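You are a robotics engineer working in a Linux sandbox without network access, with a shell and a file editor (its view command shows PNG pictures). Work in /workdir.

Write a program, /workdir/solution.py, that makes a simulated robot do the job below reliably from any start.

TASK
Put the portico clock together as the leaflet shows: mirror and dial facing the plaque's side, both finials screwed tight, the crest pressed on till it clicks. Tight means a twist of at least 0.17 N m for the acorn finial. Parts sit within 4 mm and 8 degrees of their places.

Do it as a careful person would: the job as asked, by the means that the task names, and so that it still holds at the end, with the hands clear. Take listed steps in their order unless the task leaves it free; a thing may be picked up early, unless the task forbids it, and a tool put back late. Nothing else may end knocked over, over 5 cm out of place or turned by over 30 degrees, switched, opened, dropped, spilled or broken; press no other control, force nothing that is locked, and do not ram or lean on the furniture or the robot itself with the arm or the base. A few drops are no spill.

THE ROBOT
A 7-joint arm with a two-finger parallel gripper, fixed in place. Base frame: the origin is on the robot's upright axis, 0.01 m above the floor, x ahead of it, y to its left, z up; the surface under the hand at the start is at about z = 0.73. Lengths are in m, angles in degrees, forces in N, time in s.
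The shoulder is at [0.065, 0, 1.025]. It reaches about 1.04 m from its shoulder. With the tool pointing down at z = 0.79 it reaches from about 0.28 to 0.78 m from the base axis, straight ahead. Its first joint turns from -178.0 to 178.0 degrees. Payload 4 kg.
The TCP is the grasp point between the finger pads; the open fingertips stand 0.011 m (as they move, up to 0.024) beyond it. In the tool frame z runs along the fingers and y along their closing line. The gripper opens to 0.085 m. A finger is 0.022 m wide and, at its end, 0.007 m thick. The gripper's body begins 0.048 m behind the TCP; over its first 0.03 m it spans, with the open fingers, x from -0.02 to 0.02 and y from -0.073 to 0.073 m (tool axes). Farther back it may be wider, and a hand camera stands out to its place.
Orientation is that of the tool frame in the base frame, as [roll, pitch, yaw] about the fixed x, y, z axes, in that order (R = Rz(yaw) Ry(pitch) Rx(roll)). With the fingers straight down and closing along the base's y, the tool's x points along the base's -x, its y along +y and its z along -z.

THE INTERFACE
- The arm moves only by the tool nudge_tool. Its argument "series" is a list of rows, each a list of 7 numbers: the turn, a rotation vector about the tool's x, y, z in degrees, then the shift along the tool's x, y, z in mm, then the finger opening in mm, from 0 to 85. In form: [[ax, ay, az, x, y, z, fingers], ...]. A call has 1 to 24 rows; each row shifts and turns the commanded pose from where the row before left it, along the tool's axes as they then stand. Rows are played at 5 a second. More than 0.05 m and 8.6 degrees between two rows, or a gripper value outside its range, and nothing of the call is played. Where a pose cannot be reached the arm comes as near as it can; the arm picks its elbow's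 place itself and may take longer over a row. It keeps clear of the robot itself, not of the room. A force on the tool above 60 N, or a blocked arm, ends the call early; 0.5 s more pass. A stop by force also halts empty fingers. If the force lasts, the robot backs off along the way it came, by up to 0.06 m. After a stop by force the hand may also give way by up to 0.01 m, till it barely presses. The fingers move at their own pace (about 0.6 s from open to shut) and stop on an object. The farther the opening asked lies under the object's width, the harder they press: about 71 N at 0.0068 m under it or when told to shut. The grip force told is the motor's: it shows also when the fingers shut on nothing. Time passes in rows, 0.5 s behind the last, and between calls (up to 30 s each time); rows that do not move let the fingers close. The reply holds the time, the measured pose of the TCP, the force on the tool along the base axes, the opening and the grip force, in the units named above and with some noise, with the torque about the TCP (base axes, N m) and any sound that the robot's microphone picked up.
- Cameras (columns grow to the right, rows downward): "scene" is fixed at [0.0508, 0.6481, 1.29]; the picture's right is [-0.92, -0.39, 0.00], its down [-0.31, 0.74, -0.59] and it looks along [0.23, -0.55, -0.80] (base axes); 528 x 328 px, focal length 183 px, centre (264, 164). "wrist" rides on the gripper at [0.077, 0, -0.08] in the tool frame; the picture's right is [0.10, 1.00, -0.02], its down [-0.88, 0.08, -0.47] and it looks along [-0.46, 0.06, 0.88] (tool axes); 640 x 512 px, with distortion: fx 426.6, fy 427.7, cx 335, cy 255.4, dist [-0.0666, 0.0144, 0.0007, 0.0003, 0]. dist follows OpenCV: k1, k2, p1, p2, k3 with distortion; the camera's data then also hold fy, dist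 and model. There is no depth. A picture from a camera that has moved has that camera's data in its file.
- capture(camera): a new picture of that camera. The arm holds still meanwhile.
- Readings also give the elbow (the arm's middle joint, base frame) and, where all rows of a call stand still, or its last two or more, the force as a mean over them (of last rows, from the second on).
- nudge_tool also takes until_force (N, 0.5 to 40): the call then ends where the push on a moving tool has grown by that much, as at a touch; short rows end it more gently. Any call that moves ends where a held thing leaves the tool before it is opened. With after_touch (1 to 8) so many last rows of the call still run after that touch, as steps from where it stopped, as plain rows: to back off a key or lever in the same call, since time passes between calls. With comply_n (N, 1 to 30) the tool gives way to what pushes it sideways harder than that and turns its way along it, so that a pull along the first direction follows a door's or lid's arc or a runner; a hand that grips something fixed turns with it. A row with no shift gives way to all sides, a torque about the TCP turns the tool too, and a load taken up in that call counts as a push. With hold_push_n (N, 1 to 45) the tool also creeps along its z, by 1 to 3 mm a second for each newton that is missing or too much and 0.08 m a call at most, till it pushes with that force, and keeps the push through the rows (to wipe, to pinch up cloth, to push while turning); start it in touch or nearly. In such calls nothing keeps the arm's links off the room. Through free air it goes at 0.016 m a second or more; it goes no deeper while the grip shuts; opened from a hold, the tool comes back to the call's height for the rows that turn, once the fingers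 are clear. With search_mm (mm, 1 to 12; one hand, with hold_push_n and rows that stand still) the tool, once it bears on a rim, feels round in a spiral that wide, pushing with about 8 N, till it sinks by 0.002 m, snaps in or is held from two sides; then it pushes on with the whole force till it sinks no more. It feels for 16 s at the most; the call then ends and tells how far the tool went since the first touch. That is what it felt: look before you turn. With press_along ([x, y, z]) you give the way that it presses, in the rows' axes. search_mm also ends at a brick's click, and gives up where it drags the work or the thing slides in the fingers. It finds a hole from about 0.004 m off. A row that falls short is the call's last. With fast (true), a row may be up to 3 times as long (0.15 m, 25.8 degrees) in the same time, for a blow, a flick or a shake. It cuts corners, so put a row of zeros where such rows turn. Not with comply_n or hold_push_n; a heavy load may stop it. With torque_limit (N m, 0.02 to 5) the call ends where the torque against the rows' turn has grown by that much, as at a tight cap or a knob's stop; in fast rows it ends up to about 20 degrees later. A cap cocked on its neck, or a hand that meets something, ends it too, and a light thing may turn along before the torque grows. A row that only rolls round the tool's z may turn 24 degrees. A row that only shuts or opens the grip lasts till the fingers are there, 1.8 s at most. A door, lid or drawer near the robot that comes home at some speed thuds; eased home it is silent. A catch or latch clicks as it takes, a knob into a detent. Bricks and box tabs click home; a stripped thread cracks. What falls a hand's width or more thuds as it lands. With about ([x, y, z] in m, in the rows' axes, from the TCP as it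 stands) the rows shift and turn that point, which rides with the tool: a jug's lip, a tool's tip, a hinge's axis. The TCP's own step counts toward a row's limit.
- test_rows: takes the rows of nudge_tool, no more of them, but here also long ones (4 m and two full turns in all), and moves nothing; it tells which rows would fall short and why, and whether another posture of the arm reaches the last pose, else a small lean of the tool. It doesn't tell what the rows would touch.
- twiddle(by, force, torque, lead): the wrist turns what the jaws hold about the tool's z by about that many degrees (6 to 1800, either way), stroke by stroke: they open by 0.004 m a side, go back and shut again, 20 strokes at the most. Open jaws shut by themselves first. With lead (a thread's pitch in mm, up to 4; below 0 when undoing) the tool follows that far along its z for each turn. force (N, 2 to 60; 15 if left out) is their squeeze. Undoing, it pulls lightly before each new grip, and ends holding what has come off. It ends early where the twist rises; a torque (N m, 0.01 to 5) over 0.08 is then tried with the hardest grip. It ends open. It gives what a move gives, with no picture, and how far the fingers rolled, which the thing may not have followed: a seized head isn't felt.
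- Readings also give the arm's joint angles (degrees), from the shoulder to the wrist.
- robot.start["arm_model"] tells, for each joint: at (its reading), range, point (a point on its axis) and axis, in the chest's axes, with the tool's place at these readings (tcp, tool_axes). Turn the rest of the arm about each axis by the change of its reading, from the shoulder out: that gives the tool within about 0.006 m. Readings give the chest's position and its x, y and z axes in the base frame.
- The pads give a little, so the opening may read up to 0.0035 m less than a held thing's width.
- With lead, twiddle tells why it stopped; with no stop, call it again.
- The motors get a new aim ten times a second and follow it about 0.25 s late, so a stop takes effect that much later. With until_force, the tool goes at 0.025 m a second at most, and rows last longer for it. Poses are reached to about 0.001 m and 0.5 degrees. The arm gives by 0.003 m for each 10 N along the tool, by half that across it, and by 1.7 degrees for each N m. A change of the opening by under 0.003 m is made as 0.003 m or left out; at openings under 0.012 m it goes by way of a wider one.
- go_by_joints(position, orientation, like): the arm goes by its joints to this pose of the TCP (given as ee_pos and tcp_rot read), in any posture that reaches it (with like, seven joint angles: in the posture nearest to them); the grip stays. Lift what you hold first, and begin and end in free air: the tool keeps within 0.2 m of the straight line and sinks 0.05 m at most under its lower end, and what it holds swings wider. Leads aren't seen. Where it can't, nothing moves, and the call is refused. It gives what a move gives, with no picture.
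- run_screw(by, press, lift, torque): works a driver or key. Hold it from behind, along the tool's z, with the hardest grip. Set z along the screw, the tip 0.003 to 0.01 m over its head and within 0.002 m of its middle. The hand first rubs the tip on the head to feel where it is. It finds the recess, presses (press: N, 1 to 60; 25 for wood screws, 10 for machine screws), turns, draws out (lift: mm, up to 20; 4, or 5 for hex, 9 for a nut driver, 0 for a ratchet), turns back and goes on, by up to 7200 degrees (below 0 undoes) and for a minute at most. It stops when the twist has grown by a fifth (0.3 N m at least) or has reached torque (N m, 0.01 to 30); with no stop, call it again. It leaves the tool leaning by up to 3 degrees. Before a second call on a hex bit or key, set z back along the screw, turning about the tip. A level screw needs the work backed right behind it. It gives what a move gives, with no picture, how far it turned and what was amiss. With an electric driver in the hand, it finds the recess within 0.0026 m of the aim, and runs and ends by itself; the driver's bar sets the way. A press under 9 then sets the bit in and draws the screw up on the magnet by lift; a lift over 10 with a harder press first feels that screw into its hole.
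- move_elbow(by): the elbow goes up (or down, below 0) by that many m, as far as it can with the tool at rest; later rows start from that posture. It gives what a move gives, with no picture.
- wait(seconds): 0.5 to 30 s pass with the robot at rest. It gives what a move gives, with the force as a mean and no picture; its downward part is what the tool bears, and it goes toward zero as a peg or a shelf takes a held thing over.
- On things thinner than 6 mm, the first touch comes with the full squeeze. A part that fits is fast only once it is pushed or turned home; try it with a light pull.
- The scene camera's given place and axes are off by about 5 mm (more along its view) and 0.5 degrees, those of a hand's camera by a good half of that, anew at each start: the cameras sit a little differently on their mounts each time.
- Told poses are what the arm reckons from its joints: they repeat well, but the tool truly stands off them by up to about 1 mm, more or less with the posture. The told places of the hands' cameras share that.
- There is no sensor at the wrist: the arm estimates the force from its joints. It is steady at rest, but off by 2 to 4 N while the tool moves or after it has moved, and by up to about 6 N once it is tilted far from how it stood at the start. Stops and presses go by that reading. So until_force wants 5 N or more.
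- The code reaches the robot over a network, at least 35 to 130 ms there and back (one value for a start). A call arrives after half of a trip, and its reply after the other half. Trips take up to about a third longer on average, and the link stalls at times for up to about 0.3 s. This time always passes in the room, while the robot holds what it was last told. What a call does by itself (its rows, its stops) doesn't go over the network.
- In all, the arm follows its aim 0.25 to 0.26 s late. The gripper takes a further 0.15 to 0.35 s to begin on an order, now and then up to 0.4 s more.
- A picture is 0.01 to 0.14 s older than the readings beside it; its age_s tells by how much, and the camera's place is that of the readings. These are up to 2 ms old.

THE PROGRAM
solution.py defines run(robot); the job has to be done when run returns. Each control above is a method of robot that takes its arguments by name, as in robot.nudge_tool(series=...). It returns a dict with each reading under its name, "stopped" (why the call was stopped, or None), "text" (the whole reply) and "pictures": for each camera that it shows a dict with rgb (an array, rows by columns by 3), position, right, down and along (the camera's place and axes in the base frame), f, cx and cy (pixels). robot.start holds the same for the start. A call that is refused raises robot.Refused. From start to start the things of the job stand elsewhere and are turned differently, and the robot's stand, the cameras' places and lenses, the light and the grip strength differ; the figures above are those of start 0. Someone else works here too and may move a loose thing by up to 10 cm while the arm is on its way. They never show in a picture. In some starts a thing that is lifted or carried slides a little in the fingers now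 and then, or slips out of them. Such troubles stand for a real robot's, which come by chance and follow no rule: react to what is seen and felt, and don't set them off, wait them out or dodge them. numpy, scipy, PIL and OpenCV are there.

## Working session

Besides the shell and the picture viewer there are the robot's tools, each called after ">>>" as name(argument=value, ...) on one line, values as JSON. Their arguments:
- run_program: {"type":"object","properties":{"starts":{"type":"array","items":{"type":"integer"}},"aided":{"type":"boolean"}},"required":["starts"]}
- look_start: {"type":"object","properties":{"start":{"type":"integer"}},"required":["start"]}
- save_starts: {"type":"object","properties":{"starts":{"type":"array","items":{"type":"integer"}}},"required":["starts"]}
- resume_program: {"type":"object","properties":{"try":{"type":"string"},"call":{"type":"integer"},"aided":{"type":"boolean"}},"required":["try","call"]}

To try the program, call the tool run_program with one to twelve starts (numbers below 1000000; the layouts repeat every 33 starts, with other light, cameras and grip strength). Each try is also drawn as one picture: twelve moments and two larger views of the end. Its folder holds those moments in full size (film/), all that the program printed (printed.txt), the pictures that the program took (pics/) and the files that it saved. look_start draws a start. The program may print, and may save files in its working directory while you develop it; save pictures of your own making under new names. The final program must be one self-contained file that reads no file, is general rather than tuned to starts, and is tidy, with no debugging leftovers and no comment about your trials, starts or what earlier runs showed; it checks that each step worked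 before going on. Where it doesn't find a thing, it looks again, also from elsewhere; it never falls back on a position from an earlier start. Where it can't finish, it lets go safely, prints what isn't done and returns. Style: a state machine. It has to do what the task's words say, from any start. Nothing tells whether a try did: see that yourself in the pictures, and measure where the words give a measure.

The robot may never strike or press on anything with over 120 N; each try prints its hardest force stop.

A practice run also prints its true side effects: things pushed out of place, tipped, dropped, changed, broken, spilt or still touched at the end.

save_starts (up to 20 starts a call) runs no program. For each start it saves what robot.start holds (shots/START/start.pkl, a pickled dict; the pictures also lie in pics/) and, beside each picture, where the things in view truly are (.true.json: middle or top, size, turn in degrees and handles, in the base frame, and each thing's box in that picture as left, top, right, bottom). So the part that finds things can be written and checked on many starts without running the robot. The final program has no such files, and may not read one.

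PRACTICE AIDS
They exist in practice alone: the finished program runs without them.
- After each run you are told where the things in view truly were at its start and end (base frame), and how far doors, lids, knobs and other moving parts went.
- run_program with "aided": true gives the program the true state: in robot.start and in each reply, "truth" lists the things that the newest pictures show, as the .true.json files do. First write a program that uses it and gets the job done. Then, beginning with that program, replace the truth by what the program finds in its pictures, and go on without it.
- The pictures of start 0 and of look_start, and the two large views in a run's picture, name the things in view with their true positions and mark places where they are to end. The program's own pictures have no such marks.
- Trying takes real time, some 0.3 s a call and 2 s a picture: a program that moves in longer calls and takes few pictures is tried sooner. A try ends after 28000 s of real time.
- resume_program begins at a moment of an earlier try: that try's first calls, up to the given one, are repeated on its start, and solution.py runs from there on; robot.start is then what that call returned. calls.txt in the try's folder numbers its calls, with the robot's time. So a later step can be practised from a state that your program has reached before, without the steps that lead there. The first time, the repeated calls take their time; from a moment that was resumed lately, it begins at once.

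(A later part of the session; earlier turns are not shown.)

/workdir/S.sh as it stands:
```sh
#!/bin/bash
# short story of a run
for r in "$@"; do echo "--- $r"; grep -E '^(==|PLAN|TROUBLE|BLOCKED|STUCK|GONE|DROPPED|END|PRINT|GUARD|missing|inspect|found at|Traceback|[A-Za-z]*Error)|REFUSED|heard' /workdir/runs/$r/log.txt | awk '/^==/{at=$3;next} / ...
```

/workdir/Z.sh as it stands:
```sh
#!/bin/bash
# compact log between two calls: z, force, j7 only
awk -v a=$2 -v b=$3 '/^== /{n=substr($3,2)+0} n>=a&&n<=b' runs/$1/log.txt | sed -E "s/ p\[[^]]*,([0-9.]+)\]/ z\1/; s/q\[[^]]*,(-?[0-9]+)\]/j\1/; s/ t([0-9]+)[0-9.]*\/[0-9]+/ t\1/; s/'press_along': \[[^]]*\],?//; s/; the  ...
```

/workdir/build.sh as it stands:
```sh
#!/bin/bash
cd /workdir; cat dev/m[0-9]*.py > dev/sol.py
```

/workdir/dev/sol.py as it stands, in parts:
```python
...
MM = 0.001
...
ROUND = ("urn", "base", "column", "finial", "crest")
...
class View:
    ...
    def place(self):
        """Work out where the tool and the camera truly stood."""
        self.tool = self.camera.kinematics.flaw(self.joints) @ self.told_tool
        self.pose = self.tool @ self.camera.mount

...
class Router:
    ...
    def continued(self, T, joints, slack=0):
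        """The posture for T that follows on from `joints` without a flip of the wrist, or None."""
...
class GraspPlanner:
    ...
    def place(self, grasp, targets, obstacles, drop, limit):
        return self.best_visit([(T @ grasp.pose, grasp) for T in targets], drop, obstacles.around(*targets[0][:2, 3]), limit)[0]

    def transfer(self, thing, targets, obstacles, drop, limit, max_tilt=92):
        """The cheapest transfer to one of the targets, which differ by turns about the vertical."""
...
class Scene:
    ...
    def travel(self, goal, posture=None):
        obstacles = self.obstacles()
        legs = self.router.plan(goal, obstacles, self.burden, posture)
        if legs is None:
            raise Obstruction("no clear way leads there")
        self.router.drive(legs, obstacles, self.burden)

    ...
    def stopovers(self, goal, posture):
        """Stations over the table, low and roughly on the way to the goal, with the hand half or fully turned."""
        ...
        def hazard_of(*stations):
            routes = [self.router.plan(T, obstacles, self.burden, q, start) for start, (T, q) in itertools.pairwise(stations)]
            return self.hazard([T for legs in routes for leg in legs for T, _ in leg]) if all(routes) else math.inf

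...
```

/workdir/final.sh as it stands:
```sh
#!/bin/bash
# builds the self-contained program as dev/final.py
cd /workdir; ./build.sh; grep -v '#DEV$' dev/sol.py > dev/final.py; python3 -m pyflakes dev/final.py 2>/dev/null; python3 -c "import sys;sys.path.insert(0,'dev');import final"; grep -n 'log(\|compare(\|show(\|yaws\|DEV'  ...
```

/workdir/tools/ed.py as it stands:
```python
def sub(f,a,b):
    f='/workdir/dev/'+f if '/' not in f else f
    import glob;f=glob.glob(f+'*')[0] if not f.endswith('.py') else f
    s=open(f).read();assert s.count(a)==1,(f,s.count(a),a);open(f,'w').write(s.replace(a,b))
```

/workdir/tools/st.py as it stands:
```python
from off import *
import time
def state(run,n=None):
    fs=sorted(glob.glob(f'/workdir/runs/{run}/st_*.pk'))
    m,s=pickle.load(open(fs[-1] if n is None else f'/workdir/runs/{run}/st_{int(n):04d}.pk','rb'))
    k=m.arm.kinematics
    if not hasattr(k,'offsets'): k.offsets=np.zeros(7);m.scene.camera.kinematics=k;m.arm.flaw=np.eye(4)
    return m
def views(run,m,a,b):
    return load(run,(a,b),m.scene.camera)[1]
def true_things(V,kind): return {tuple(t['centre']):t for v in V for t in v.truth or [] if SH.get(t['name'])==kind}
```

```bash
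cd /workdir/tools; cat > e1.py <<'E'
from ed import sub
sub('m60','''    def stopovers(self, goal, posture):
        """Stations over the table, low and roughly on the way to the goal, with the hand half or fully turned."""''','''    def low_stations(self, goal, posture):
        """Poses and postures low over the table, roughly on the way to the goal, with the hand half or fully turned."""''')
sub('m60','''                if joints is not None:
                    yield T, joints

    def bring(self, goal, posture):
        """Take the load to the goal, by a stopover if that keeps it lower or farther from the table's edge."""''','''                if joints is not None and abs(joints[5]) > 10:
                    yield T, joints

    def stopover(self, goal, posture):
        """A station that keeps the load lower, or farther from the table's edge, than the direct way; or None."""''')
sub('m60','''        options = sorted(self.stopovers(goal, posture), key=estimate)''','''        options = sorted(self.low_stations(goal, posture), key=estimate)''')
sub('m60','''- 0.01, [])]
        ways += [(hazard_of(here, option, (goal, posture)), [option]) for option in itertools.islice(roomy, 0, 12, 2)]
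        return ways
''','''- 0.01, None)]
        ways += [(hazard_of(here, option, (goal, posture)), option) for option in itertools.islice(roomy, 0, 12, 2)]
        log("stopover", [round(min(way[0], 9) * 1000) for way in ways])  #DEV
        return min(ways, key=lambda way: way[0])[1]
''')
sub('m70','''        scene.travel(hover, scene.router.continued(hover, self.transfer.place.posture))
''','''        posture = scene.router.continued(hover, self.transfer.place.posture)
        may_roll = self.transfer.thing.kind in (*ROUND, "capital")
        stopover = may_roll and not self.retries and posture is not None and scene.stopover(hover, posture)
        if stopover:
            scene.travel(*stopover)
        scene.travel(hover, posture)
''')
sub('m70','''"""Bring the part over its target, and see there''','''"""Bring the part over its target, and see there''')
E
python3 e1.py; cd ..; ./build.sh; cat >> tools/st.py <<'E'
_state=state
def state(run,n=None):
    m=_state(run,n);S=m.scene.surroundings
    if S is not None and not hasattr(S,'inland'): S.inland=ndimage.distance_transform_edt(ndimage.binary_fill_holes(S.extent))*S.cell
    return m
E
./Z.sh 031_start171 390 424 150 | grep -v "^clock"; ./Z.sh 031_start169 376 392 150| grep -v "^clock"
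```

```text
== CARRY @390
  #391 nudge24  t1006 z0.9509 F[-3.2,1.2,-0.4] M-0.08 w24.0/59 j41 
  #392 nudge8  t1009 z0.9513 F[-2.4,0.7,-1.2] M-0.14 w24.0/58 j16 
  #393 nudge2  t1010 z0.9919 F[-2.3,0.4,0.5] M-0.11 w24.0/59 j14 
  #394 go_by  t1013 z0.9896 F[-1.1,1.6,-0.3] M-0.04 w24.0/58 j-7 
  #395 nudge2  t1014 z0.9499 F[-0.5,1.6,0.8] M-0.14 w24.0/59 j-7 
slip 0.2 0.66 | [0.1,0.0,0.3,-0.0,0.0,0.0] 0.66 was 0.58
   truth finial [0.6, 0.3, -1.2] tilt 0.1 0 yaw 141.3 -150.0 
   truth plinth [0.8, -0.0, 0.0] tilt 0.0 0 yaw 156.1 156.0 
== INSERT @396
  #397 nudge3 {uf: 8} t1016 z0.9439 F[-1.0,0.4,-0.4] M-0.09 w24.0/59 j-8 
  #398 nudge2 {uf: 8} t1017 z0.9404 F[-1.6,0.7,0.7] M-0.15 w24.0/59 j-7 
  #399 nudge11 {uf: 6} t1020 z0.9333 F[-2.8,0.4,5.3] M-0.14 w24.0/59 j-7 
entered -2.8 aside 0.3
  #400 nudge2 {push: 8,'search_mm': 4} t1037 z0.9333 F[-1.59,0.17,7.97] M0.07 w24.0/59 j-8 the tool went since the first touch: [-0.0003,0.0004,-0.000
found at [0.3,-0.6,2.8,-0.2,0.5,0.3]
TROUBLE INSERT the finial didn't find its rod or socket
== RECOVER @400
  #401 nudge2  t1038 z0.9333 F[1.1,0.18,7.07] M0.08 w24.0/59 j-8 
== LIFT @401
  #402 nudge5 {uf: 20} t1040 z0.9485 F[-1.5,-0.3,-1.0] M-0.08 w24.0/59 j-8 
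== CARRY @402
  #403 nudge2  t1041 z0.9495 F[-1.5,0.3,-1.7] M-0.06 w24.0/58 j-7 
slip 0.3 0.68 | [0.1,0.0,0.4,-0.2,0.3,0.0] 0.68 was 0.66
   truth finial [0.1, 0.1, -1.6] tilt 0.2 0 yaw 141.4 -151.0 
   truth plinth [1.6, 1.2, 0.0] tilt 0.0 0 yaw 156.3 155.0 
== INSERT @404
  #405 nudge4 {uf: 8} t1042 z0.9439 F[-1.1,0.1,-0.3] M-0.07 w24.0/59 j-8 
  #406 nudge2 {uf: 8} t1043 z0.9403 F[-1.1,-0.4,0.3] M-0.08 w24.0/58 j-8 
  #407 nudge11 {uf: 6} t1046 z0.9336 F[-2.1,0.1,5.0] M-0.12 w24.0/58 j-8 
entered -2.5 aside 0.2
  #408 nudge2 {push: 8,'search_mm': 4} t1063 z0.9332 F[-2.09,-0.14,7.89] M-0.12 w24.0/59 j-8 the tool went since the first touch: [-0.0009,0.0012,0.0]
found at [0.1,-1.6,2.9,0.1,0.2,0.5]
TROUBLE INSERT the finial didn't find its rod or socket
== RECOVER @408
  #409 nudge2  t1064 z0.9332 F[-1.38,-0.89,5.71] M-0.12 w24.0/59 j-8 
== LIFT @409
  #410 nudge5 {uf: 20} t1066 z0.9483 F[-1.3,-0.1,-0.7] M-0.16 w24.0/58 j-8 
== FIND_CLOCK @410
  #411 nudge9  t1068 z1.0862 F[-0.1,1.1,0.9] M-0.13 w24.0/59 j-28 
slip 0.3 0.63 | [-0.3,-0.0,-0.0,-0.1,0.6,0.1] 0.66 was 0.68
  #413 nudge16  t1072 z1.0269 F[-1.5,-0.1,0.3] M0.13 w24.0/58 j3 
slip 0.1 0.59 | [0.2,-0.4,-0.2,-0.6,-0.1,-0.4] 0.63 was 0.63
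  #415 nudge24  t1078 z0.9736 F[-1.4,1.1,0.0] M-0.14 w24.0/58 j-43 
  #416 nudge8  t1081 z1.0247 F[-0.5,3.3,1.7] M-0.25 w24.0/59 j-59 
slip 0.1 0.64 | [0.0,-0.0,0.2,0.5,0.0,0.1] 0.65 was 0.59
   truth plinth [0.0, 0.5, 0.0] tilt 0.0 0 yaw 154.7 155.0 
== CARRY @417
  #418 nudge16  t1090 z0.949 F[-0.1,-1.0,-0.1] M-0.06 w24.0/58 j-8 
slip 0.3 0.68 | [-0.0,-0.0,0.3,-0.1,0.1,-0.0] 0.68 was 0.64
   truth finial [0.4, -0.4, -1.1] tilt 0.4 0 yaw 139.8 -153.0 
   truth plinth [0.2, 0.1, 0.0] tilt 0.0 0 yaw 154.9 155.0 
== INSERT @419
  #420 nudge3 {uf: 8} t1091 z0.9442 F[-1.1,-0.6,1.3] M-0.07 w24.0/58 j-8 
  #421 nudge3 {uf: 8} t1092 z0.9407 F[-1.9,-0.5,-0.1] M-0.05 w24.0/58 j-8 
  #422 nudge11 {uf: 6} t1096 z0.9333 F[-0.2,1.0,0.0] M-0.04 w24.0/59 j-8 stopped in row 11: the force on the tool changed by as much as was asked; the
BLOCKED at -2.8 aside 0.6
== SCREW @422
  #423 twidd {'by': 120,'torque': 0.07,'lead': 1.25} t1104 z0.9323 F[-0.86,0.66,0.38] M-0.03 w36.0/0 j-117 fingers rolled: 120.0 | strokes: 2
  #424 nudge2  t1105 z0.9324 F[-0.97,1.04,0.72] M-0.03 w39.1/0 j-117 
  #425 nudge24  t1110 z0.9336 F[-1.4,0.6,1.0] M-0.12 w39.1/0 j50 
  #426 nudge1  t1111 z0.9339 F[-2.5,0.2,0.8] M-0.07 w39.1/0 j57 
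  #427 twidd {'by': 900,'torque': 0.07,'lead': 1.25} t1173 z0.9315 F[-3.28,0.83,-0.54] M-0.11 w35.3/0 j-105 fingers rolled: 900.0 | strokes: 6
screwed to 5.3 False
  #428 nudge2  t1174 z0.931 F[-2.29,0.75,-0.99] M-0.08 w38.4/0 j-105 
  #429 nudge23  t1179 z0.9313 F[-2.8,-0.8,-1.9] M0.02 w38.4/0 j59 
  #430 twidd {'by': 900,'torque': 0.07,'lead': 1.25} t1239 z0.9292 F[0.5,-0.68,-0.42] M0.04 w35.3/0 j-89 fingers rolled: 743.0 | strokes: 6 | stopped:
screwed to 3.0 True
== CARRY @376
  #377 nudge24  t950 z0.9914 F[-0.3,-0.5,1.2] M-0.02 w24.4/77 j-2 
  #378 nudge2  t951 z0.9529 F[1.4,0.7,0.2] M0.04 w24.4/77 j-2 
slip 0.1 0.59 | [-0.2,-0.0,-0.1,-0.1,0.2,-0.0] 0.61 was 0.62
   truth finial [-0.9, -0.0, -0.5] tilt 0.1 0 yaw -89.5 167.0 
   truth plinth [-0.5, 0.6, -0.6] tilt 0.0 0 yaw -59.3 -59.0 
== INSERT @379
  #380 nudge4 {uf: 8} t953 z0.9451 F[-2.1,0.4,1.4] M0.02 w24.4/78 j-2 
  #381 nudge2 {uf: 8} t954 z0.9423 F[0.3,-0.8,2.7] M0.03 w24.4/78 j-2 
  #382 nudge11 {uf: 6} t957 z0.9367 F[-1.5,-0.5,7.4] M-0.06 w24.4/77 j-2 
entered -1.5 aside 0.3
  #383 nudge2 {push: 8,'search_mm': 4} t973 z0.9366 F[0.35,-0.56,9.5] M0.04 w24.4/78 j-3 the tool went since the first touch: [0.0003,0.0,-0.0001]
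found at [0.1,0.4,1.6,-0.3,0.5,0.6]
TROUBLE INSERT the finial didn't find its rod or socket
== RECOVER @383
  #384 nudge2  t974 z0.9366 F[0.35,-2.48,9.95] M0.03 w24.4/78 j-3 
== LIFT @384
  #385 nudge3 {uf: 20} t976 z0.9368 F[1.2,-2.7,-4.3] M-0.01 w24.4/78 j-3 
== CARRY @385
  #386 nudge2  t977 z0.9562 F[-0.3,1.3,1.2] M0.11 w24.4/78 j-2 
slip 0.2 0.56 | [-0.4,-0.1,-0.4,-0.1,0.4,-0.0] 0.59 was 0.59
   truth finial [0.1, 0.5, -0.2] tilt 0.1 0 yaw -88.8 169.0 
   truth plinth [-0.8, 0.1, -0.6] tilt 0.0 0 yaw -60.6 -61.0 
== INSERT @387
  #388 nudge6 {uf: 8} t979 z0.9459 F[0.4,0.4,1.2] M0.04 w24.4/77 j-4 
  #389 nudge2 {uf: 8} t980 z0.942 F[0.4,1.3,1.3] M0.09 w24.4/77 j-3 
  #390 nudge10 {uf: 6} t982 z0.9367 F[0.0,0.1,1.7] M0.02 w24.4/77 j-4 stopped in row 6: the force on the tool changed by as much as was asked; the com
BLOCKED at -1.5 aside 0.1
== SCREW @390
  #391 twidd {'by': 120,'torque': 0.07,'lead': 1.25} t990 z0.9362 F[0.68,-0.66,3.98] M0.01 w36.1/0 j-115 fingers rolled: 120.0 | strokes: 2
  #392 nudge2  t991 z0.9362 F[0.59,-0.64,3.96] M0.0 w38.7/0 j-115 
  #393 nudge24  t996 z0.9367 F[0.9,0.3,0.8] M0.06 w38.7/0 j56 
  #394 nudge1  t997 z0.936 F[2.0,-0.2,1.7] M0.01 w38.7/0 j63 
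  #395 twidd {'by': 900,'torque': 0.07,'lead': 1.25} t1061 z0.935 F[-1.26,-0.57,2.66] M-0.02 w37.6/0 j-102 fingers rolled: 900.0 | strokes: 6
screwed to 7.1 False
  #396 nudge2  t1062 z0.935 F[-1.26,-0.56,2.65] M-0.03 w37.6/0 j-102 
  #397 nudge23  t1067 z0.9346 F[-0.6,-1.3,3.3] M-0.01 w37.6/0 j64 
  #398 twidd {'by': 900,'torque': 0.07,'lead': 1.25} t1132 z0.9328 F[1.86,-3.09,2.25] M0.13 w37.6/0 j-101 fingers rolled: 900.0 | strokes: 6
screwed to 4.9 False
  #399 nudge2  t1133 z0.9328 F[1.88,-3.09,2.28] M0.12 w37.6/0 j-101 
  #400 nudge23  t1138 z0.9325 F[-0.9,0.3,2.8] M0.22 w37.6/0 j64 
  #401 twidd {'by': 900,'torque': 0.07,'lead': 1.25} t1157 z0.9317 F[-0.91,-0.65,1.48] M0.03 w37.2/0 j-94 fingers rolled: 214.0 | strokes: 3 | stopped
screwed to 3.8 True
```

```bash
cd /workdir/tools; cat > e1.py <<'E'
from ed import sub
sub('m70','''                      for height, step, force in ((8, 2, 8), (4, 2, 8), (-6, 1, 6)))
''','''                      for height, step, force in ((8, 2, 8), (4, 2, 8), (-6, 1, 6))) and self.height < depth - 4 * MM
''')
E
python3 e1.py; cd ..; ./build.sh; grep -c "def stopover" dev/sol.py; grep -n "and self.height < depth - 4" dev/sol.py; cat solution.py | head -3
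```

```text
1
2593:                      for height, step, force in ((8, 2, 8), (4, 2, 8), (-6, 1, 6))) and self.height < depth - 4 * MM
import sys,os;os.environ['OMP_NUM_THREADS']=os.environ['OPENBLAS_NUM_THREADS']='1';sys.path.insert(0,'/workdir/dev')
from devrun import run
```

>>> run_program(starts=[165,175,176,177,178,179,180,181,182,183], aided=true)

```text
start 165: the program ran to its end; ended at 1555 s after 613 calls; force stops 0; side effects: none; picture: runs/032_start165/film.png
truly, at the start (base frame, m): clock plinth middle [0.515, 0.468, 0.816], turned 76.0 degrees; round column base middle [0.641, 0.152, 0.739], turned -48.0 degrees; alabaster column middle [0.249, 0.506, 0.771], turned -134.0 degrees; square capital middle [0.182, 0.446, 0.739], turned -29.0 degrees; round column base middle [0.342, 0.433, 0.739], turned -30.0 degrees; alabaster column middle [0.418, 0.285, 0.771], turned 84.0 degrees; square capital middle [0.137, 0.561, 0.739], turned 41.0 degrees; clock bridge middle [0.269, 0.327, 0.756], turned -56.0 degrees; clock mirror middle [0.192, 0.602, 0.802], turned 151.0 degrees; blue urn middle [0.36, 0.622, 0.76], turned 169.0 degrees; clock drum middle [0.719, 0.161, 0.785], turned 123.0 degrees; acorn finial middle [0.22, 0.726, 0.741], turned 98.0 degrees; acorn finial middle [0.567, 0.241, 0.741], turned -93.0 degrees; pine cone crest middle [0.403, 0.362, 0.741], turned 44.0 degrees; bridge rest middle [0.291, 0.325, 0.738], turned -9.0 degrees; mirror holder middle [0.227, 0.596, 0.749], turned -31.0 degrees
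truly, at the end (base frame, m): clock plinth middle [0.473, 0.44, 0.816], turned 95.0 degrees; round column base middle [0.479, 0.363, 0.771], turned 16.0 degrees; alabaster column middle [0.466, 0.518, 0.821], turned -150.0 degrees; round column base middle [0.467, 0.518, 0.771], turned -11.0 degrees; alabaster column middle [0.479, 0.363, 0.821], turned 101.0 degrees; clock bridge middle [0.472, 0.44, 0.892], turned 94.0 degrees; clock mirror middle [0.452, 0.438, 0.819], turned 95.0 degrees; clock drum middle [0.473, 0.44, 0.947], turned 95.0 degrees; acorn finial middle [0.466, 0.518, 0.91], turned 165.0 degrees; acorn finial middle [0.479, 0.363, 0.91], turned 161.0 degrees; pine cone crest middle [0.473, 0.44, 1.013], turned 140.0 degrees
0 left

start 175: the program ran to its end; ended at 1590 s after 575 calls; force stops 0; side effects: none; picture: runs/032_start175/film.png
truly, at the start (base frame, m): clock plinth middle [0.411, 0.36, 0.829], turned 118.0 degrees; round column base middle [0.487, 0.386, 0.757], turned 110.0 degrees; alabaster column middle [0.241, 0.375, 0.788], turned 53.0 degrees; square capital middle [0.139, 0.403, 0.757], turned -11.0 degrees; round column base middle [0.703, 0.043, 0.757], turned -149.0 degrees; alabaster column middle [0.414, 0.148, 0.788], turned -141.0 degrees; square capital middle [0.594, 0.004, 0.757], turned -67.0 degrees; clock bridge middle [0.508, 0.458, 0.763], turned -51.0 degrees; clock mirror middle [0.267, 0.585, 0.816], turned 147.0 degrees; blue urn middle [0.212, 0.458, 0.777], turned 10.0 degrees; clock drum middle [0.514, 0.112, 0.801], turned 115.0 degrees; acorn finial middle [0.238, 0.513, 0.76], turned -10.0 degrees; acorn finial middle [0.452, 0.162, 0.76], turned -95.0 degrees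; pine cone crest middle [0.598, 0.107, 0.76], turned 21.0 degrees; bridge rest middle [0.323, 0.234, 0.757], turned -50.0 degrees; mirror holder middle [0.299, 0.564, 0.767], turned -33.0 degrees
truly, at the end (base frame, m): clock plinth middle [0.409, 0.36, 0.829], turned 117.0 degrees; round column base middle [0.377, 0.424, 0.788], turned -111.0 degrees; alabaster column middle [0.376, 0.424, 0.833], turned 50.0 degrees; clock bridge middle [0.409, 0.36, 0.899], turned -63.0 degrees; clock drum middle [0.409, 0.36, 0.951], turned 118.0 degrees; acorn finial middle [0.376, 0.424, 0.916], turned -129.0 degrees; pine cone crest middle [0.409, 0.36, 1.012], turned 132.0 degrees; bridge rest middle [0.323, 0.234, 0.757], turned -50.0 degrees
0 left

start 176: the program ran to its end; ended at 1411 s after 520 calls; force stops 0; side effects: none; picture: runs/032_start176/film.png
truly, at the start (base frame, m): clock plinth middle [0.527, 0.258, 0.813], turned -129.0 degrees; round column base middle [0.35, 0.099, 0.743], turned 126.0 degrees; alabaster column middle [0.292, 0.327, 0.773], turned -134.0 degrees; square capital middle [0.275, 0.418, 0.743], turned 130.0 degrees; round column base middle [0.431, 0.324, 0.743], turned 77.0 degrees; alabaster column middle [0.598, 0.035, 0.773], turned -51.0 degrees; square capital middle [0.546, 0.137, 0.743], turned 144.0 degrees; clock bridge middle [0.372, 0.142, 0.757], turned 169.0 degrees; clock mirror middle [0.394, 0.519, 0.801], turned 137.0 degrees; blue urn middle [0.323, 0.471, 0.763], turned 63.0 degrees; clock drum middle [0.618, -0.116, 0.786], turned -85.0 degrees; acorn finial middle [0.242, 0.367, 0.746], turned 166.0 degrees; acorn finial middle [0.462, -0.002, 0.746], turned -108.0 degrees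; pine cone crest middle [0.677, 0.186, 0.761], turned -87.0 degrees; bridge rest middle [0.395, 0.158, 0.743], turned -59.0 degrees; movement holder middle [0.694, 0.181, 0.75], turned -19.0 degrees
truly, at the end (base frame, m): clock plinth middle [0.595, 0.3, 0.813], turned 110.0 degrees; round column base middle [0.62, 0.233, 0.773], turned -128.0 degrees; alabaster column middle [0.619, 0.233, 0.818], turned 89.0 degrees; round column base middle [0.571, 0.367, 0.773], turned -13.0 degrees; alabaster column middle [0.571, 0.367, 0.818], turned -158.0 degrees; clock bridge middle [0.595, 0.3, 0.883], turned -70.0 degrees; clock mirror middle [0.578, 0.294, 0.816], turned 110.0 degrees; clock drum middle [0.595, 0.299, 0.933], turned 110.0 degrees; acorn finial middle [0.571, 0.367, 0.899], turned -43.0 degrees; acorn finial middle [0.62, 0.234, 0.899], turned -95.0 degrees; pine cone crest middle [0.595, 0.299, 0.994], turned 140.0 degrees; leaflet middle [0.793, 0.43, 0.876], turned -47.0 degrees
0 left

start 177: the program ran to its end; ended at 1600 s after 567 calls; force stops 0; side effects: none; picture: runs/032_start177/film.png
truly, at the start (base frame, m): clock plinth middle [0.378, 0.367, 0.821], turned -45.0 degrees; round column base middle [0.088, 0.489, 0.744], turned -51.0 degrees; alabaster column middle [-0.028, 0.552, 0.777], turned -2.0 degrees; square capital middle [0.378, 0.198, 0.744], turned -70.0 degrees; round column base middle [0.603, 0.203, 0.744], turned 92.0 degrees; alabaster column middle [0.526, 0.162, 0.777], turned 119.0 degrees; square capital middle [0.316, 0.753, 0.744], turned 157.0 degrees; clock bridge middle [0.24, 0.271, 0.763], turned 138.0 degrees; clock mirror middle [0.128, 0.638, 0.808], turned 140.0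 degrees; blue urn middle [0.161, 0.453, 0.765], turned -53.0 degrees; clock drum middle [0.533, 0.444, 0.807], turned -112.0 degrees; acorn finial middle [0.419, 0.497, 0.746], turned 134.0 degrees; acorn finial middle [0.603, 0.091, 0.747], turned 24.0 degrees; pine cone crest middle [0.633, 0.322, 0.763], turned 58.0 degrees; movement holder middle [0.611, 0.401, 0.751], turned -47.0 degrees
truly, at the end (base frame, m): clock plinth middle [0.378, 0.366, 0.821], turned -46.0 degrees; round column base middle [0.324, 0.422, 0.777], turned -87.0 degrees; alabaster column middle [0.324, 0.422, 0.826], turned -32.0 degrees; round column base middle [0.432, 0.31, 0.777], turned 121.0 degrees; alabaster column middle [0.432, 0.31, 0.826], turned 154.0 degrees; clock bridge middle [0.377, 0.366, 0.898], turned 134.0 degrees; clock mirror middle [0.394, 0.381, 0.824], turned -46.0 degrees; blue urn middle [0.365, 0.353, 0.799], turned -47.0 degrees; clock drum middle [0.377, 0.366, 0.953], turned -46.0 degrees; acorn finial middle [0.324, 0.422, 0.915], turned -66.0 degrees; acorn finial middle [0.433, 0.31, 0.915], turned -22.0 degrees; pine cone crest middle [0.377, 0.366, 1.019], turned -138.0 degrees
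0 left

start 178: the program ran to its end; ended at 2066 s after 814 calls; force stops 0; side effects: none; picture: runs/032_start178/film.png
truly, at the start (base frame, m): clock plinth middle [0.569, 0.283, 0.819], turned 138.0 degrees; round column base middle [0.253, 0.325, 0.743], turned -114.0 degrees; alabaster column middle [0.488, 0.502, 0.776], turned -8.0 degrees; square capital middle [0.808, -0.096, 0.743], turned 19.0 degrees; round column base middle [0.341, 0.401, 0.743], turned 45.0 degrees; alabaster column middle [0.775, 0.169, 0.776], turned 22.0 degrees; square capital middle [0.593, -0.064, 0.743], turned -111.0 degrees; clock bridge middle [0.355, 0.192, 0.763], turned -37.0 degrees; clock mirror middle [0.365, 0.481, 0.806], turned 133.0 degrees; blue urn middle [0.42, 0.579, 0.764], turned -144.0 degrees; clock drum middle [0.508, 0.098, 0.789], turned -107.0 degrees; acorn finial middle [0.473, 0.222, 0.746], turned 159.0 degrees; acorn finial middle [0.659, -0.038, 0.746], turned -123.0 degrees; pine cone crest middle [0.547, 0.017, 0.746], turned 78.0 degrees; mirror holder middle [0.396, 0.472, 0.753], turned -44.0 degrees; bridge rest middle [0.385, 0.132, 0.743], turned -48.0 degrees
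truly, at the end (base frame, m): clock plinth middle [0.57, 0.283, 0.819], turned 137.0 degrees; round column base middle [0.514, 0.335, 0.776], turned -53.0 degrees; alabaster column middle [0.514, 0.335, 0.824], turned 11.0 degrees; round column base middle [0.626, 0.231, 0.776], turned -166.0 degrees; alabaster column middle [0.626, 0.231, 0.824], turned -165.0 degrees; clock bridge middle [0.57, 0.283, 0.894], turned -43.0 degrees; clock mirror middle [0.556, 0.267, 0.822], turned 137.0 degrees; clock drum middle [0.57, 0.283, 0.949], turned 137.0 degrees; acorn finial middle [0.513, 0.335, 0.912], turned 136.0 degrees; acorn finial middle [0.626, 0.231, 0.912], turned -28.0 degrees; pine cone crest middle [0.57, 0.283, 1.014], turned 119.0 degrees; leaflet middle [0.733, 0.481, 0.878], turned -48.0 degrees
0 left

start 179: the program ran to its end; ended at 1373 s after 503 calls; force stops 0; side effects: none; picture: runs/032_start179/film.png
truly, at the start (base frame, m): clock plinth middle [0.395, 0.433, 0.813], turned -52.0 degrees; round column base middle [0.15, 0.39, 0.741], turned -157.0 degrees; alabaster column middle [0.026, 0.483, 0.772], turned -159.0 degrees; square capital middle [0.304, 0.554, 0.741], turned 131.0 degrees; round column base middle [0.542, 0.121, 0.741], turned 178.0 degrees; alabaster column middle [0.49, 0.502, 0.772], turned -10.0 degrees; square capital middle [0.614, 0.262, 0.741], turned -113.0 degrees; clock bridge middle [0.363, 0.281, 0.758], turned 122.0 degrees; clock mirror middle [0.158, 0.683, 0.801], turned 166.0 degrees; blue urn middle [0.193, 0.435, 0.76], turned -105.0 degrees; clock drum middle [0.696, 0.209, 0.785], turned -61.0 degrees; acorn finial middle [0.156, 0.538, 0.743], turned -140.0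 degrees; acorn finial middle [0.448, 0.588, 0.743], turned -12.0 degrees; pine cone crest middle [0.387, 0.637, 0.743], turned -70.0 degrees; bridge rest middle [0.297, 0.331, 0.74], turned -46.0 degrees
truly, at the end (base frame, m): clock plinth middle [0.395, 0.433, 0.813], turned -52.0 degrees; clock bridge middle [0.395, 0.433, 0.886], turned 128.0 degrees; clock drum middle [0.395, 0.434, 0.938], turned -51.0 degrees; acorn finial middle [0.441, 0.375, 0.903], turned 79.0 degrees; acorn finial middle [0.349, 0.491, 0.903], turned -48.0 degrees; pine cone crest middle [0.395, 0.433, 1.001], turned 53.0 degrees; bridge rest middle [0.297, 0.331, 0.74], turned -46.0 degrees
0 left

start 180: the program ran to its end; ended at 1478 s after 540 calls; force stops 0; side effects: none; picture: runs/032_start180/film.png
truly, at the start (base frame, m): clock plinth middle [0.313, 0.537, 0.82], turned 62.0 degrees; alabaster column middle [0.143, 0.473, 0.78], turned -96.0 degrees; square capital middle [0.004, 0.467, 0.751], turned -46.0 degrees; round column base middle [0.403, 0.228, 0.751], turned -12.0 degrees; alabaster column middle [0.608, 0.22, 0.78], turned -38.0 degrees; square capital middle [0.524, 0.234, 0.751], turned 60.0 degrees; clock bridge middle [0.196, 0.293, 0.765], turned -33.0 degrees; clock mirror middle [0.147, 0.739, 0.808], turned 161.0 degrees; blue urn middle [0.127, 0.601, 0.769], turned -112.0 degrees; clock drum middle [0.485, 0.113, 0.793], turned 167.0 degrees; acorn finial middle [0.394, 0.32, 0.753], turned -60.0 degrees; pine cone crest middle [0.29, 0.385, 0.753], turned 163.0 degrees; bridge rest middle [0.203, 0.358, 0.75], turned -49.0 degrees; movement holder middle [0.489, 0.421, 0.757], turned 9.0 degrees
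truly, at the end (base frame, m): clock plinth middle [0.306, 0.533, 0.82], turned 42.0 degrees; alabaster column middle [0.253, 0.487, 0.824], turned -118.0 degrees; alabaster column middle [0.358, 0.58, 0.824], turned -1.0 degrees; clock bridge middle [0.307, 0.533, 0.889], turned 42.0 degrees; clock mirror middle [0.293, 0.548, 0.823], turned 42.0 degrees; blue urn middle [0.317, 0.521, 0.8], turned -101.0 degrees; clock drum middle [0.307, 0.533, 0.939], turned 43.0 degrees; acorn finial middle [0.358, 0.58, 0.905], turned -99.0 degrees; acorn finial middle [0.253, 0.486, 0.905], turned 149.0 degrees; pine cone crest middle [0.307, 0.533, 0.999], turned 73.0 degrees; mirror holder middle [0.182, 0.727, 0.76], turned -19.0 degrees; leaflet middle [0.526, 0.701, 0.873], turned -32.0 degrees; bridge rest middle [0.203, 0.358, 0.75], turned -48.0 degrees
0 left

start 181: the program ran to its end; ended at 1605 s after 578 calls; force stops 0; side effects: none; picture: runs/032_start181/film.png
truly, at the start (base frame, m): clock plinth middle [0.508, 0.311, 0.827], turned -63.0 degrees; round column base middle [0.571, 0.474, 0.755], turned -46.0 degrees; alabaster column middle [0.265, 0.42, 0.786], turned 14.0 degrees; square capital middle [0.182, 0.508, 0.755], turned -43.0 degrees; round column base middle [0.631, -0.004, 0.755], turned 159.0 degrees; alabaster column middle [0.451, 0.191, 0.786], turned 171.0 degrees; square capital middle [0.731, 0.005, 0.755], turned -20.0 degrees; clock bridge middle [0.358, 0.329, 0.775], turned 96.0 degrees; clock mirror middle [0.293, 0.554, 0.814], turned 150.0 degrees; blue urn middle [0.49, 0.579, 0.775], turned -43.0 degrees; clock drum middle [0.585, 0.186, 0.799], turned -137.0 degrees; acorn finial middle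 [0.574, 0.397, 0.757], turned 69.0 degrees; acorn finial middle [0.702, 0.378, 0.758], turned -120.0 degrees; pine cone crest middle [0.725, -0.038, 0.757], turned 78.0 degrees; bridge rest middle [0.362, 0.311, 0.754], turned -54.0 degrees
truly, at the end (base frame, m): clock plinth middle [0.508, 0.314, 0.827], turned -67.0 degrees; round column base middle [0.479, 0.38, 0.786], turned 141.0 degrees; alabaster column middle [0.478, 0.381, 0.832], turned -45.0 degrees; round column base middle [0.536, 0.246, 0.786], turned 29.0 degrees; alabaster column middle [0.536, 0.247, 0.832], turned -146.0 degrees; clock bridge middle [0.508, 0.314, 0.898], turned 113.0 degrees; blue urn middle [0.492, 0.307, 0.806], turned 157.0 degrees; clock drum middle [0.508, 0.314, 0.95], turned -67.0 degrees; acorn finial middle [0.536, 0.247, 0.915], turned 107.0 degrees; acorn finial middle [0.479, 0.381, 0.915], turned -60.0 degrees; pine cone crest middle [0.508, 0.314, 1.012], turned -3.0 degrees; bridge rest middle [0.362, 0.311, 0.754], turned -54.0 degrees
0 left

start 182: the program ran to its end; ended at 1612 s after 583 calls; force stops 0; side effects: none; picture: runs/032_start182/film.png
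truly, at the start (base frame, m): clock plinth middle [0.562, 0.473, 0.823], turned 136.0 degrees; round column base middle [0.429, 0.366, 0.749], turned 164.0 degrees; alabaster column middle [0.396, 0.489, 0.781], turned -118.0 degrees; square capital middle [0.575, 0.183, 0.749], turned 121.0 degrees; round column base middle [0.222, 0.446, 0.749], turned 94.0 degrees; alabaster column middle [0.814, 0.117, 0.781], turned 114.0 degrees; square capital middle [0.743, 0.409, 0.749], turned -59.0 degrees; clock bridge middle [0.51, 0.274, 0.754], turned -135.0 degrees; clock mirror middle [0.286, 0.639, 0.81], turned 134.0 degrees; blue urn middle [0.206, 0.481, 0.756], turned 63.0 degrees; clock drum middle [0.663, 0.108, 0.794], turned -166.0 degrees; acorn finial middle [0.135, 0.665, 0.752], turned 113.0 degrees; acorn finial middle [0.538, 0.125, 0.752], turned -83.0 degrees; pine cone crest middle [0.634, 0.036, 0.751], turned -120.0 degrees; bridge rest middle [0.355, 0.311, 0.748], turned -55.0 degrees; mirror holder middle [0.313, 0.61, 0.759], turned -46.0 degrees
truly, at the end (base frame, m): clock plinth middle [0.531, 0.438, 0.823], turned 128.0 degrees; round column base middle [0.485, 0.497, 0.781], turned 45.0 degrees; alabaster column middle [0.485, 0.497, 0.828], turned -115.0 degrees; clock bridge middle [0.531, 0.439, 0.897], turned 128.0 degrees; clock drum middle [0.532, 0.439, 0.95], turned 128.0 degrees; acorn finial middle [0.485, 0.498, 0.914], turned -107.0 degrees; acorn finial middle [0.577, 0.379, 0.914], turned 61.0 degrees; pine cone crest middle [0.532, 0.439, 1.014], turned 128.0 degrees
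0 left

start 183: the program ran to its end; ended at 1548 s after 594 calls; force stops 0; side effects: none; picture: runs/032_start183/film.png
truly, at the start (base frame, m): clock plinth middle [0.47, 0.402, 0.81], turned -67.0 degrees; round column base middle [0.231, 0.436, 0.74], turned 41.0 degrees; alabaster column middle [0.303, 0.733, 0.77], turned 42.0 degrees; square capital middle [0.145, 0.447, 0.74], turned -46.0 degrees; round column base middle [0.53, 0.153, 0.74], turned 138.0 degrees; alabaster column middle [0.449, 0.118, 0.77], turned 171.0 degrees; square capital middle [0.491, 0.028, 0.74], turned 36.0 degrees; clock bridge middle [0.299, 0.258, 0.757], turned 173.0 degrees; clock mirror middle [0.229, 0.627, 0.797], turned 127.0 degrees; blue urn middle [0.148, 0.335, 0.759], turned -179.0 degrees; clock drum middle [0.666, 0.151, 0.797], turned -18.0 degrees; acorn finial middle [0.082, 0.506, 0.742], turned 133.0 degrees; acorn finial middle [0.47, 0.238, 0.742], turned 106.0 degrees; pine cone crest middle [0.698, 0.244, 0.742], turned 14.0 degrees; movement holder middle [0.612, 0.216, 0.746], turned -40.0 degrees; bridge rest middle [0.298, 0.238, 0.74], turned -47.0 degrees
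truly, at the end (base frame, m): clock plinth middle [0.479, 0.409, 0.81], turned -77.0 degrees; round column base middle [0.463, 0.478, 0.77], turned 80.0 degrees; alabaster column middle [0.463, 0.478, 0.814], turned -126.0 degrees; round column base middle [0.496, 0.341, 0.77], turned 130.0 degrees; alabaster column middle [0.495, 0.341, 0.814], turned 171.0 degrees; clock bridge middle [0.479, 0.41, 0.878], turned 103.0 degrees; clock mirror middle [0.498, 0.413, 0.812], turned -77.0 degrees; blue urn middle [0.463, 0.405, 0.79], turned 170.0 degrees; clock drum middle [0.479, 0.41, 0.928], turned -78.0 degrees; acorn finial middle [0.463, 0.478, 0.895], turned 135.0 degrees; acorn finial middle [0.495, 0.341, 0.895], turned -128.0 degrees; pine cone crest middle [0.479, 0.41, 0.988], turned 132.0 degrees; leaflet middle [0.653, 0.568, 0.861], turned -56.0 degrees; bridge rest middle [0.298, 0.238, 0.74], turned -47.0 degrees
0 left
```

```bash
cd /workdir; ./final.sh; cp dev/final.py dev/final_032.py; ./S.sh $(cd runs; ls -d 032_*)
```

```text
800:# Mean and spread of log(red / green), log(green / blue) and log(green), against the grey fingers.
833:        tones = np.log((rgb + 8.0) / (self.grey + 8)) @ [[1, 0, 0], [-1, 1, 1], [0, -1, 0]]
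1206:                light = np.log(sample(np.float32(view.rgb), view.project(points)[None])[0, :, 1] + 8)
2716 dev/final.py
--- 032_start165
  @0 missing [] holders 2
 urn<plinth,0,> urn mirror R@97 I0.57 base base<base,0,> base R@182 R@187 column capital
  @288 TROUBLE PICK the capital isnt where it was seen
 capital bridge finial<finial,102,> R@376 finial R@386 B finial<finial,102,> finial B drum crest<crest,83,> crest [#578 snap ]
  @582 PRINT The clock is put together.
  @582 END 0 left; calls 584 sim 1554.8 real 2573 cpu 316 rss 321
--- 032_start175
  @0 missing [] holders 3
 urn mirror B F base base<base,0,> base column capital bridge
  @276 TROUBLE CARRY the part slipped out of the fingers
 bridge finial<finial,102,> finial B finial<finial,102,>
  @430 TROUBLE CARRY the part slipped out of the fingers
 finial<finial,102,> finial B drum crest [#568 snap]
  @572 PRINT The clock is put together.
  @572 END 0 left; calls 574 sim 1590.2 real 2793 cpu 395 rss 347
--- 032_start176
  @0 missing [] holders 2
 urn mirror base column capital bridge finial<finial,102,> finial B I0.66 finial<finial,102,> finial
  @394 GONE crest
 finial B I0.64 drum crest [#513 snap]
  @517 PRINT The clock is put together.
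  @517 END 0 left; calls 519 sim 1411.0 real 2691 cpu 278 rss 336
--- 032_start177
  @0 missing [] holders 2
 urn mirror base B F column capital bridge finial<finial,102,> finial
  @309 TROUBLE CARRY the part slipped out of the fingers
 finial<finial,102,> finial B finial<finial,102,>
  @432 TROUBLE CARRY the part slipped out of the fingers
 finial B drum crest<crest,83,> crest [#560 snap]
  @564 PRINT The clock is put together.
  @564 END 0 left; calls 566 sim 1600.1 real 2723 cpu 302 rss 338
--- 032_start178
  @0 missing [] holders 2
 urn mirror base R@144 column
  @170 TROUBLE CARRY no clear way leads there
  @172 TROUBLE CARRY no clear way leads there
  @181 TROUBLE CARRY no clear way leads there
  @183 TROUBLE CARRY no clear way leads there
 column capital S29.4 S29.2 bridge S14.7 S14.7 S4.0 S3.0 I0.65 finial<finial,102,> finial
  @359 TROUBLE CARRY the part slipped out of the fingers
 finial<finial,102,> finial
  @418 TROUBLE CARRY the part slipped out of the fingers
 finial<finial,102,> finial
  @473 TROUBLE CARRY the part slipped out of the fingers
 finial<finial,102,> finial [#557 thud ]
  @554 TROUBLE CARRY the part slipped out of the fingers
 finial<finial,102,> finial B finial<finial,102,> finial finial<finial,102,>
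  @694 TROUBLE PICK the finial isnt where it was seen
 finial<finial,102,> finial B drum B F crest [#806 snap]
  @810 PRINT The clock is put together.
  @810 END 0 left; calls 812 sim 2065.6 real 3014 cpu 349 rss 334
--- 032_start179
  @0 missing [] holders 2
 urn mirror base column I0.76 capital bridge S11.0 finial<finial,102,> R@302 finial B finial<finial,102,> finial B drum crest [#492 snap]
  @496 PRINT The clock is put together.
  @496 END 0 left; calls 498 sim 1372.5 real 2431 cpu 254 rss 335
--- 032_start180
  @0 missing [] holders 3
 urn<plinth,0,> urn mirror I0.66 base [#139 thud ]
  @137 TROUBLE CARRY the part slipped out of the fingers
 base column capital bridge finial<finial,102,> finial B finial<finial,102,> finial B drum crest<crest,83,> crest [#533 snap]
  @537 PRINT The clock is put together.
  @537 END 0 left; calls 539 sim 1477.4 real 2675 cpu 316 rss 336
--- 032_start181
  @0 missing [] holders 2
 urn mirror base base<drum,0,> base column capital bridge S11.8 finial<finial,102,> finial B finial<finial,102,>
  @417 TROUBLE LIFT the part slipped out of the fingers
 finial<finial,102,> finial B drum crest [#571 snap]
  @575 PRINT The clock is put together.
  @575 END 0 left; calls 577 sim 1605.1 real 2816 cpu 347 rss 332
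--- 032_start182
  @0 missing [] holders 3
 urn<bridge,0,> urn<plinth,0,> urn mirror base
  @143 TROUBLE PICK the base isnt where it was seen
 base I0.64 column capital
  @269 TROUBLE PICK the capital isnt where it was seen
 capital bridge finial<finial,102,> finial B I0.72 finial<finial,102,> finial B drum crest [#576 snap]
  @580 PRINT The clock is put together.
  @580 END 0 left; calls 582 sim 1611.4 real 2853 cpu 325 rss 328
--- 032_start183
  @0 missing [] holders 2
 urn mirror B F base column capital bridge finial<finial,102,> finial B I0.7 finial<finial,102,>
  @395 TROUBLE CARRY the part slipped out of the fingers
 R@400 finial<finial,102,>
  @425 TROUBLE CARRY the part slipped out of the fingers
 finial<finial,102,> finial R@460 B I0.56 drum crest [#577 snap]
  @581 PRINT The clock is put together.
  @581 END 0 left; calls 583 sim 1548.3 real 2617 cpu 282 rss 342
```

```bash
cd /workdir/tools; cat tight.py; python3 tight.py 031; python3 tight.py 032
```

```text
import re,sys,glob,numpy as np
for f in sorted(glob.glob(f'/workdir/runs/{sys.argv[1]}*/log.txt')):
    T=open(f).read()
    for blk in re.findall(r'== TIGHTEN.*?(?:True|False)\n',T,re.S):
        Y=re.findall(r'p\[[^]]*,([0-9.]+)\] F\[[^]]*,(-?[0-9.]+)\] M(-?[0-9.]+) w([0-9.]+)/(\d+)[^\n]*\n[^\n]*capture[^\n]*\nyaws (-?\d+) (-?[0-9.]+) \[(-?[0-9.]*)',blk)
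        if not Y or len(Y)>15: continue
        idle=np.mean([float(x) for x in re.search(r'twists \[([^]]*)\]',blk)[1].split()])
        Y=np.array([[float(x or 0) for x in y] for y in Y]);w=lambda a:(a+180)%360-180
        print(f[-11:-8],'g%d'%Y[0,4],' '.join('%d/%.0f/%.0f'%(w(Y[0,6]-y[6]),(Y[0,0]-y[0])*1e4,(y[2]-idle)*100) for y in Y[1:]),blk[-5:-1])
165 g39 4/0/14 8/0/14 13/0/27 17/0/40 21/0/29 True
165 g39 4/1/-5 9/2/9 13/3/15 17/3/6 21/4/47 26/3/16 29/3/37 True
166 g33 4/1/-2 6/4/-1 7/6/-20 7/10/-5 8/15/8 11/18/9 14/19/19 17/20/20 19/22/25 20/26/20 20/31/21 20/34/16 21/39/18 alse
166 g33 2/2/24 6/3/17 8/6/15 8/10/21 8/14/27 8/18/26 8/23/26 8/28/17 8/32/0 8/38/10 8/42/9 8/45/4 True
167 g64 4/0/8 8/0/7 13/0/16 17/-1/6 21/-1/21 26/0/24 30/2/26 35/2/31 39/2/41 True
167 g63 4/0/18 9/0/23 13/0/33 17/1/32 22/1/19 26/1/35 True
168 g31 4/1/4 7/3/17 11/4/3 14/8/8 17/10/25 18/13/14 18/17/16 19/23/16 19/27/14 19/32/15 19/37/20 20/42/3 alse
168 g30 1/5/28 1/12/19 1/16/37 1/25/17 1/28/6 1/33/18 1/40/10 1/44/23 True
168 g30 4/2/3 7/4/13 7/11/-13 7/16/6 7/17/-5 7/21/18 10/27/11 14/29/11 18/30/13 19/32/24 21/36/30 21/41/26 True
169 g77 5/1/18 9/1/15 13/1/14 17/1/19 22/1/30 25/2/48 True
169 g78 4/0/21 9/1/-1 13/1/39 18/1/24 22/1/32 True
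170 g52 1/5/-3 3/7/1 6/9/11 10/10/40 13/12/18 15/17/35 17/20/21 True
170 g52 4/1/0 6/4/19 6/8/16 8/10/25 11/12/33 14/14/32 16/18/37 True
171 g59 4/1/29 8/1/42 12/2/26 True
171 g59 4/2/15 8/2/9 12/3/-4 17/1/40 20/2/35 24/1/52 True
172 g89 4/1/14 9/3/33 13/5/47 17/6/47 True
173 g44 4/0/5 9/1/10 14/1/22 18/2/20 22/3/13 26/3/25 29/5/24 29/6/39 30/9/46 True
173 g44 5/0/3 9/0/16 14/1/26 18/1/26 22/1/31 26/2/38 True
174 g52 4/0/9 8/0/23 13/0/36 15/1/23 16/3/15 16/6/37 True
174 g53 4/-2/18 9/-2/10 13/-1/10 17/-1/19 21/0/28 25/1/28 29/3/31 32/4/46 True
165 g39 4/1/6 9/1/16 13/3/5 17/3/26 22/3/37 26/4/33 True
165 g38 5/3/0 9/4/29 13/4/21 17/5/49 True
175 g90 4/1/17 8/1/4 11/2/-2 12/3/19 15/4/9 18/5/9 22/6/31 26/6/39 29/7/42 True
175 g91 4/1/-1 9/1/1 13/1/3 17/2/10 21/2/25 25/3/33 28/4/45 True
176 g87 5/0/10 9/0/17 14/2/42 18/2/27 23/3/33 True
177 g69 1/6/3 1/14/6 1/19/-1 5/20/11 9/21/7 13/22/17 17/24/38 20/27/43 True
177 g70 4/1/0 8/2/15 12/3/35 14/6/36 15/11/30 True
178 g88 4/0/14 9/0/24 13/0/9 17/1/8 22/2/43 26/2/51 True
178 g87 4/0/10 8/0/12 13/1/8 17/1/27 22/2/24 26/3/27 30/3/19 34/4/36 38/5/76 True
179 g81 4/1/22 8/1/29 12/2/34 15/4/40 True
179 g81 4/1/3 8/1/18 13/2/21 17/2/26 21/3/16 25/4/33 27/8/33 27/13/34 True
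180 g74 4/0/-5 8/1/5 12/0/11 16/1/25 20/2/27 24/2/33 26/4/31 28/6/32 32/7/35 True
180 g75 5/0/17 9/3/7 14/3/18 18/4/12 22/5/25 26/7/54 True
181 g34 4/0/7 6/3/14 8/5/8 11/4/5 13/7/15 16/7/24 18/12/16 20/14/27 23/16/27 24/20/34 24/24/41 True
181 g34 4/-2/11 8/-1/17 10/2/25 10/8/22 11/11/23 13/13/32 15/14/25 18/17/33 21/18/35 True
182 g48 4/-1/14 9/-1/-5 13/0/15 17/0/16 22/1/21 26/2/20 27/8/36 29/12/34 30/16/22 33/18/37 True
182 g49 3/1/21 5/6/-2 7/10/21 10/12/18 14/14/32 17/17/27 19/20/29 22/23/44 True
183 g58 0/9/21 0/19/-5 0/27/-5 0/35/23 0/44/24 alse
183 g58 0/7/32 0/14/36 0/23/43 True
183 g58 5/0/-3 9/1/10 14/1/33 17/2/21 18/12/29 18/22/22 19/30/10 19/39/20 19/47/17 True
```

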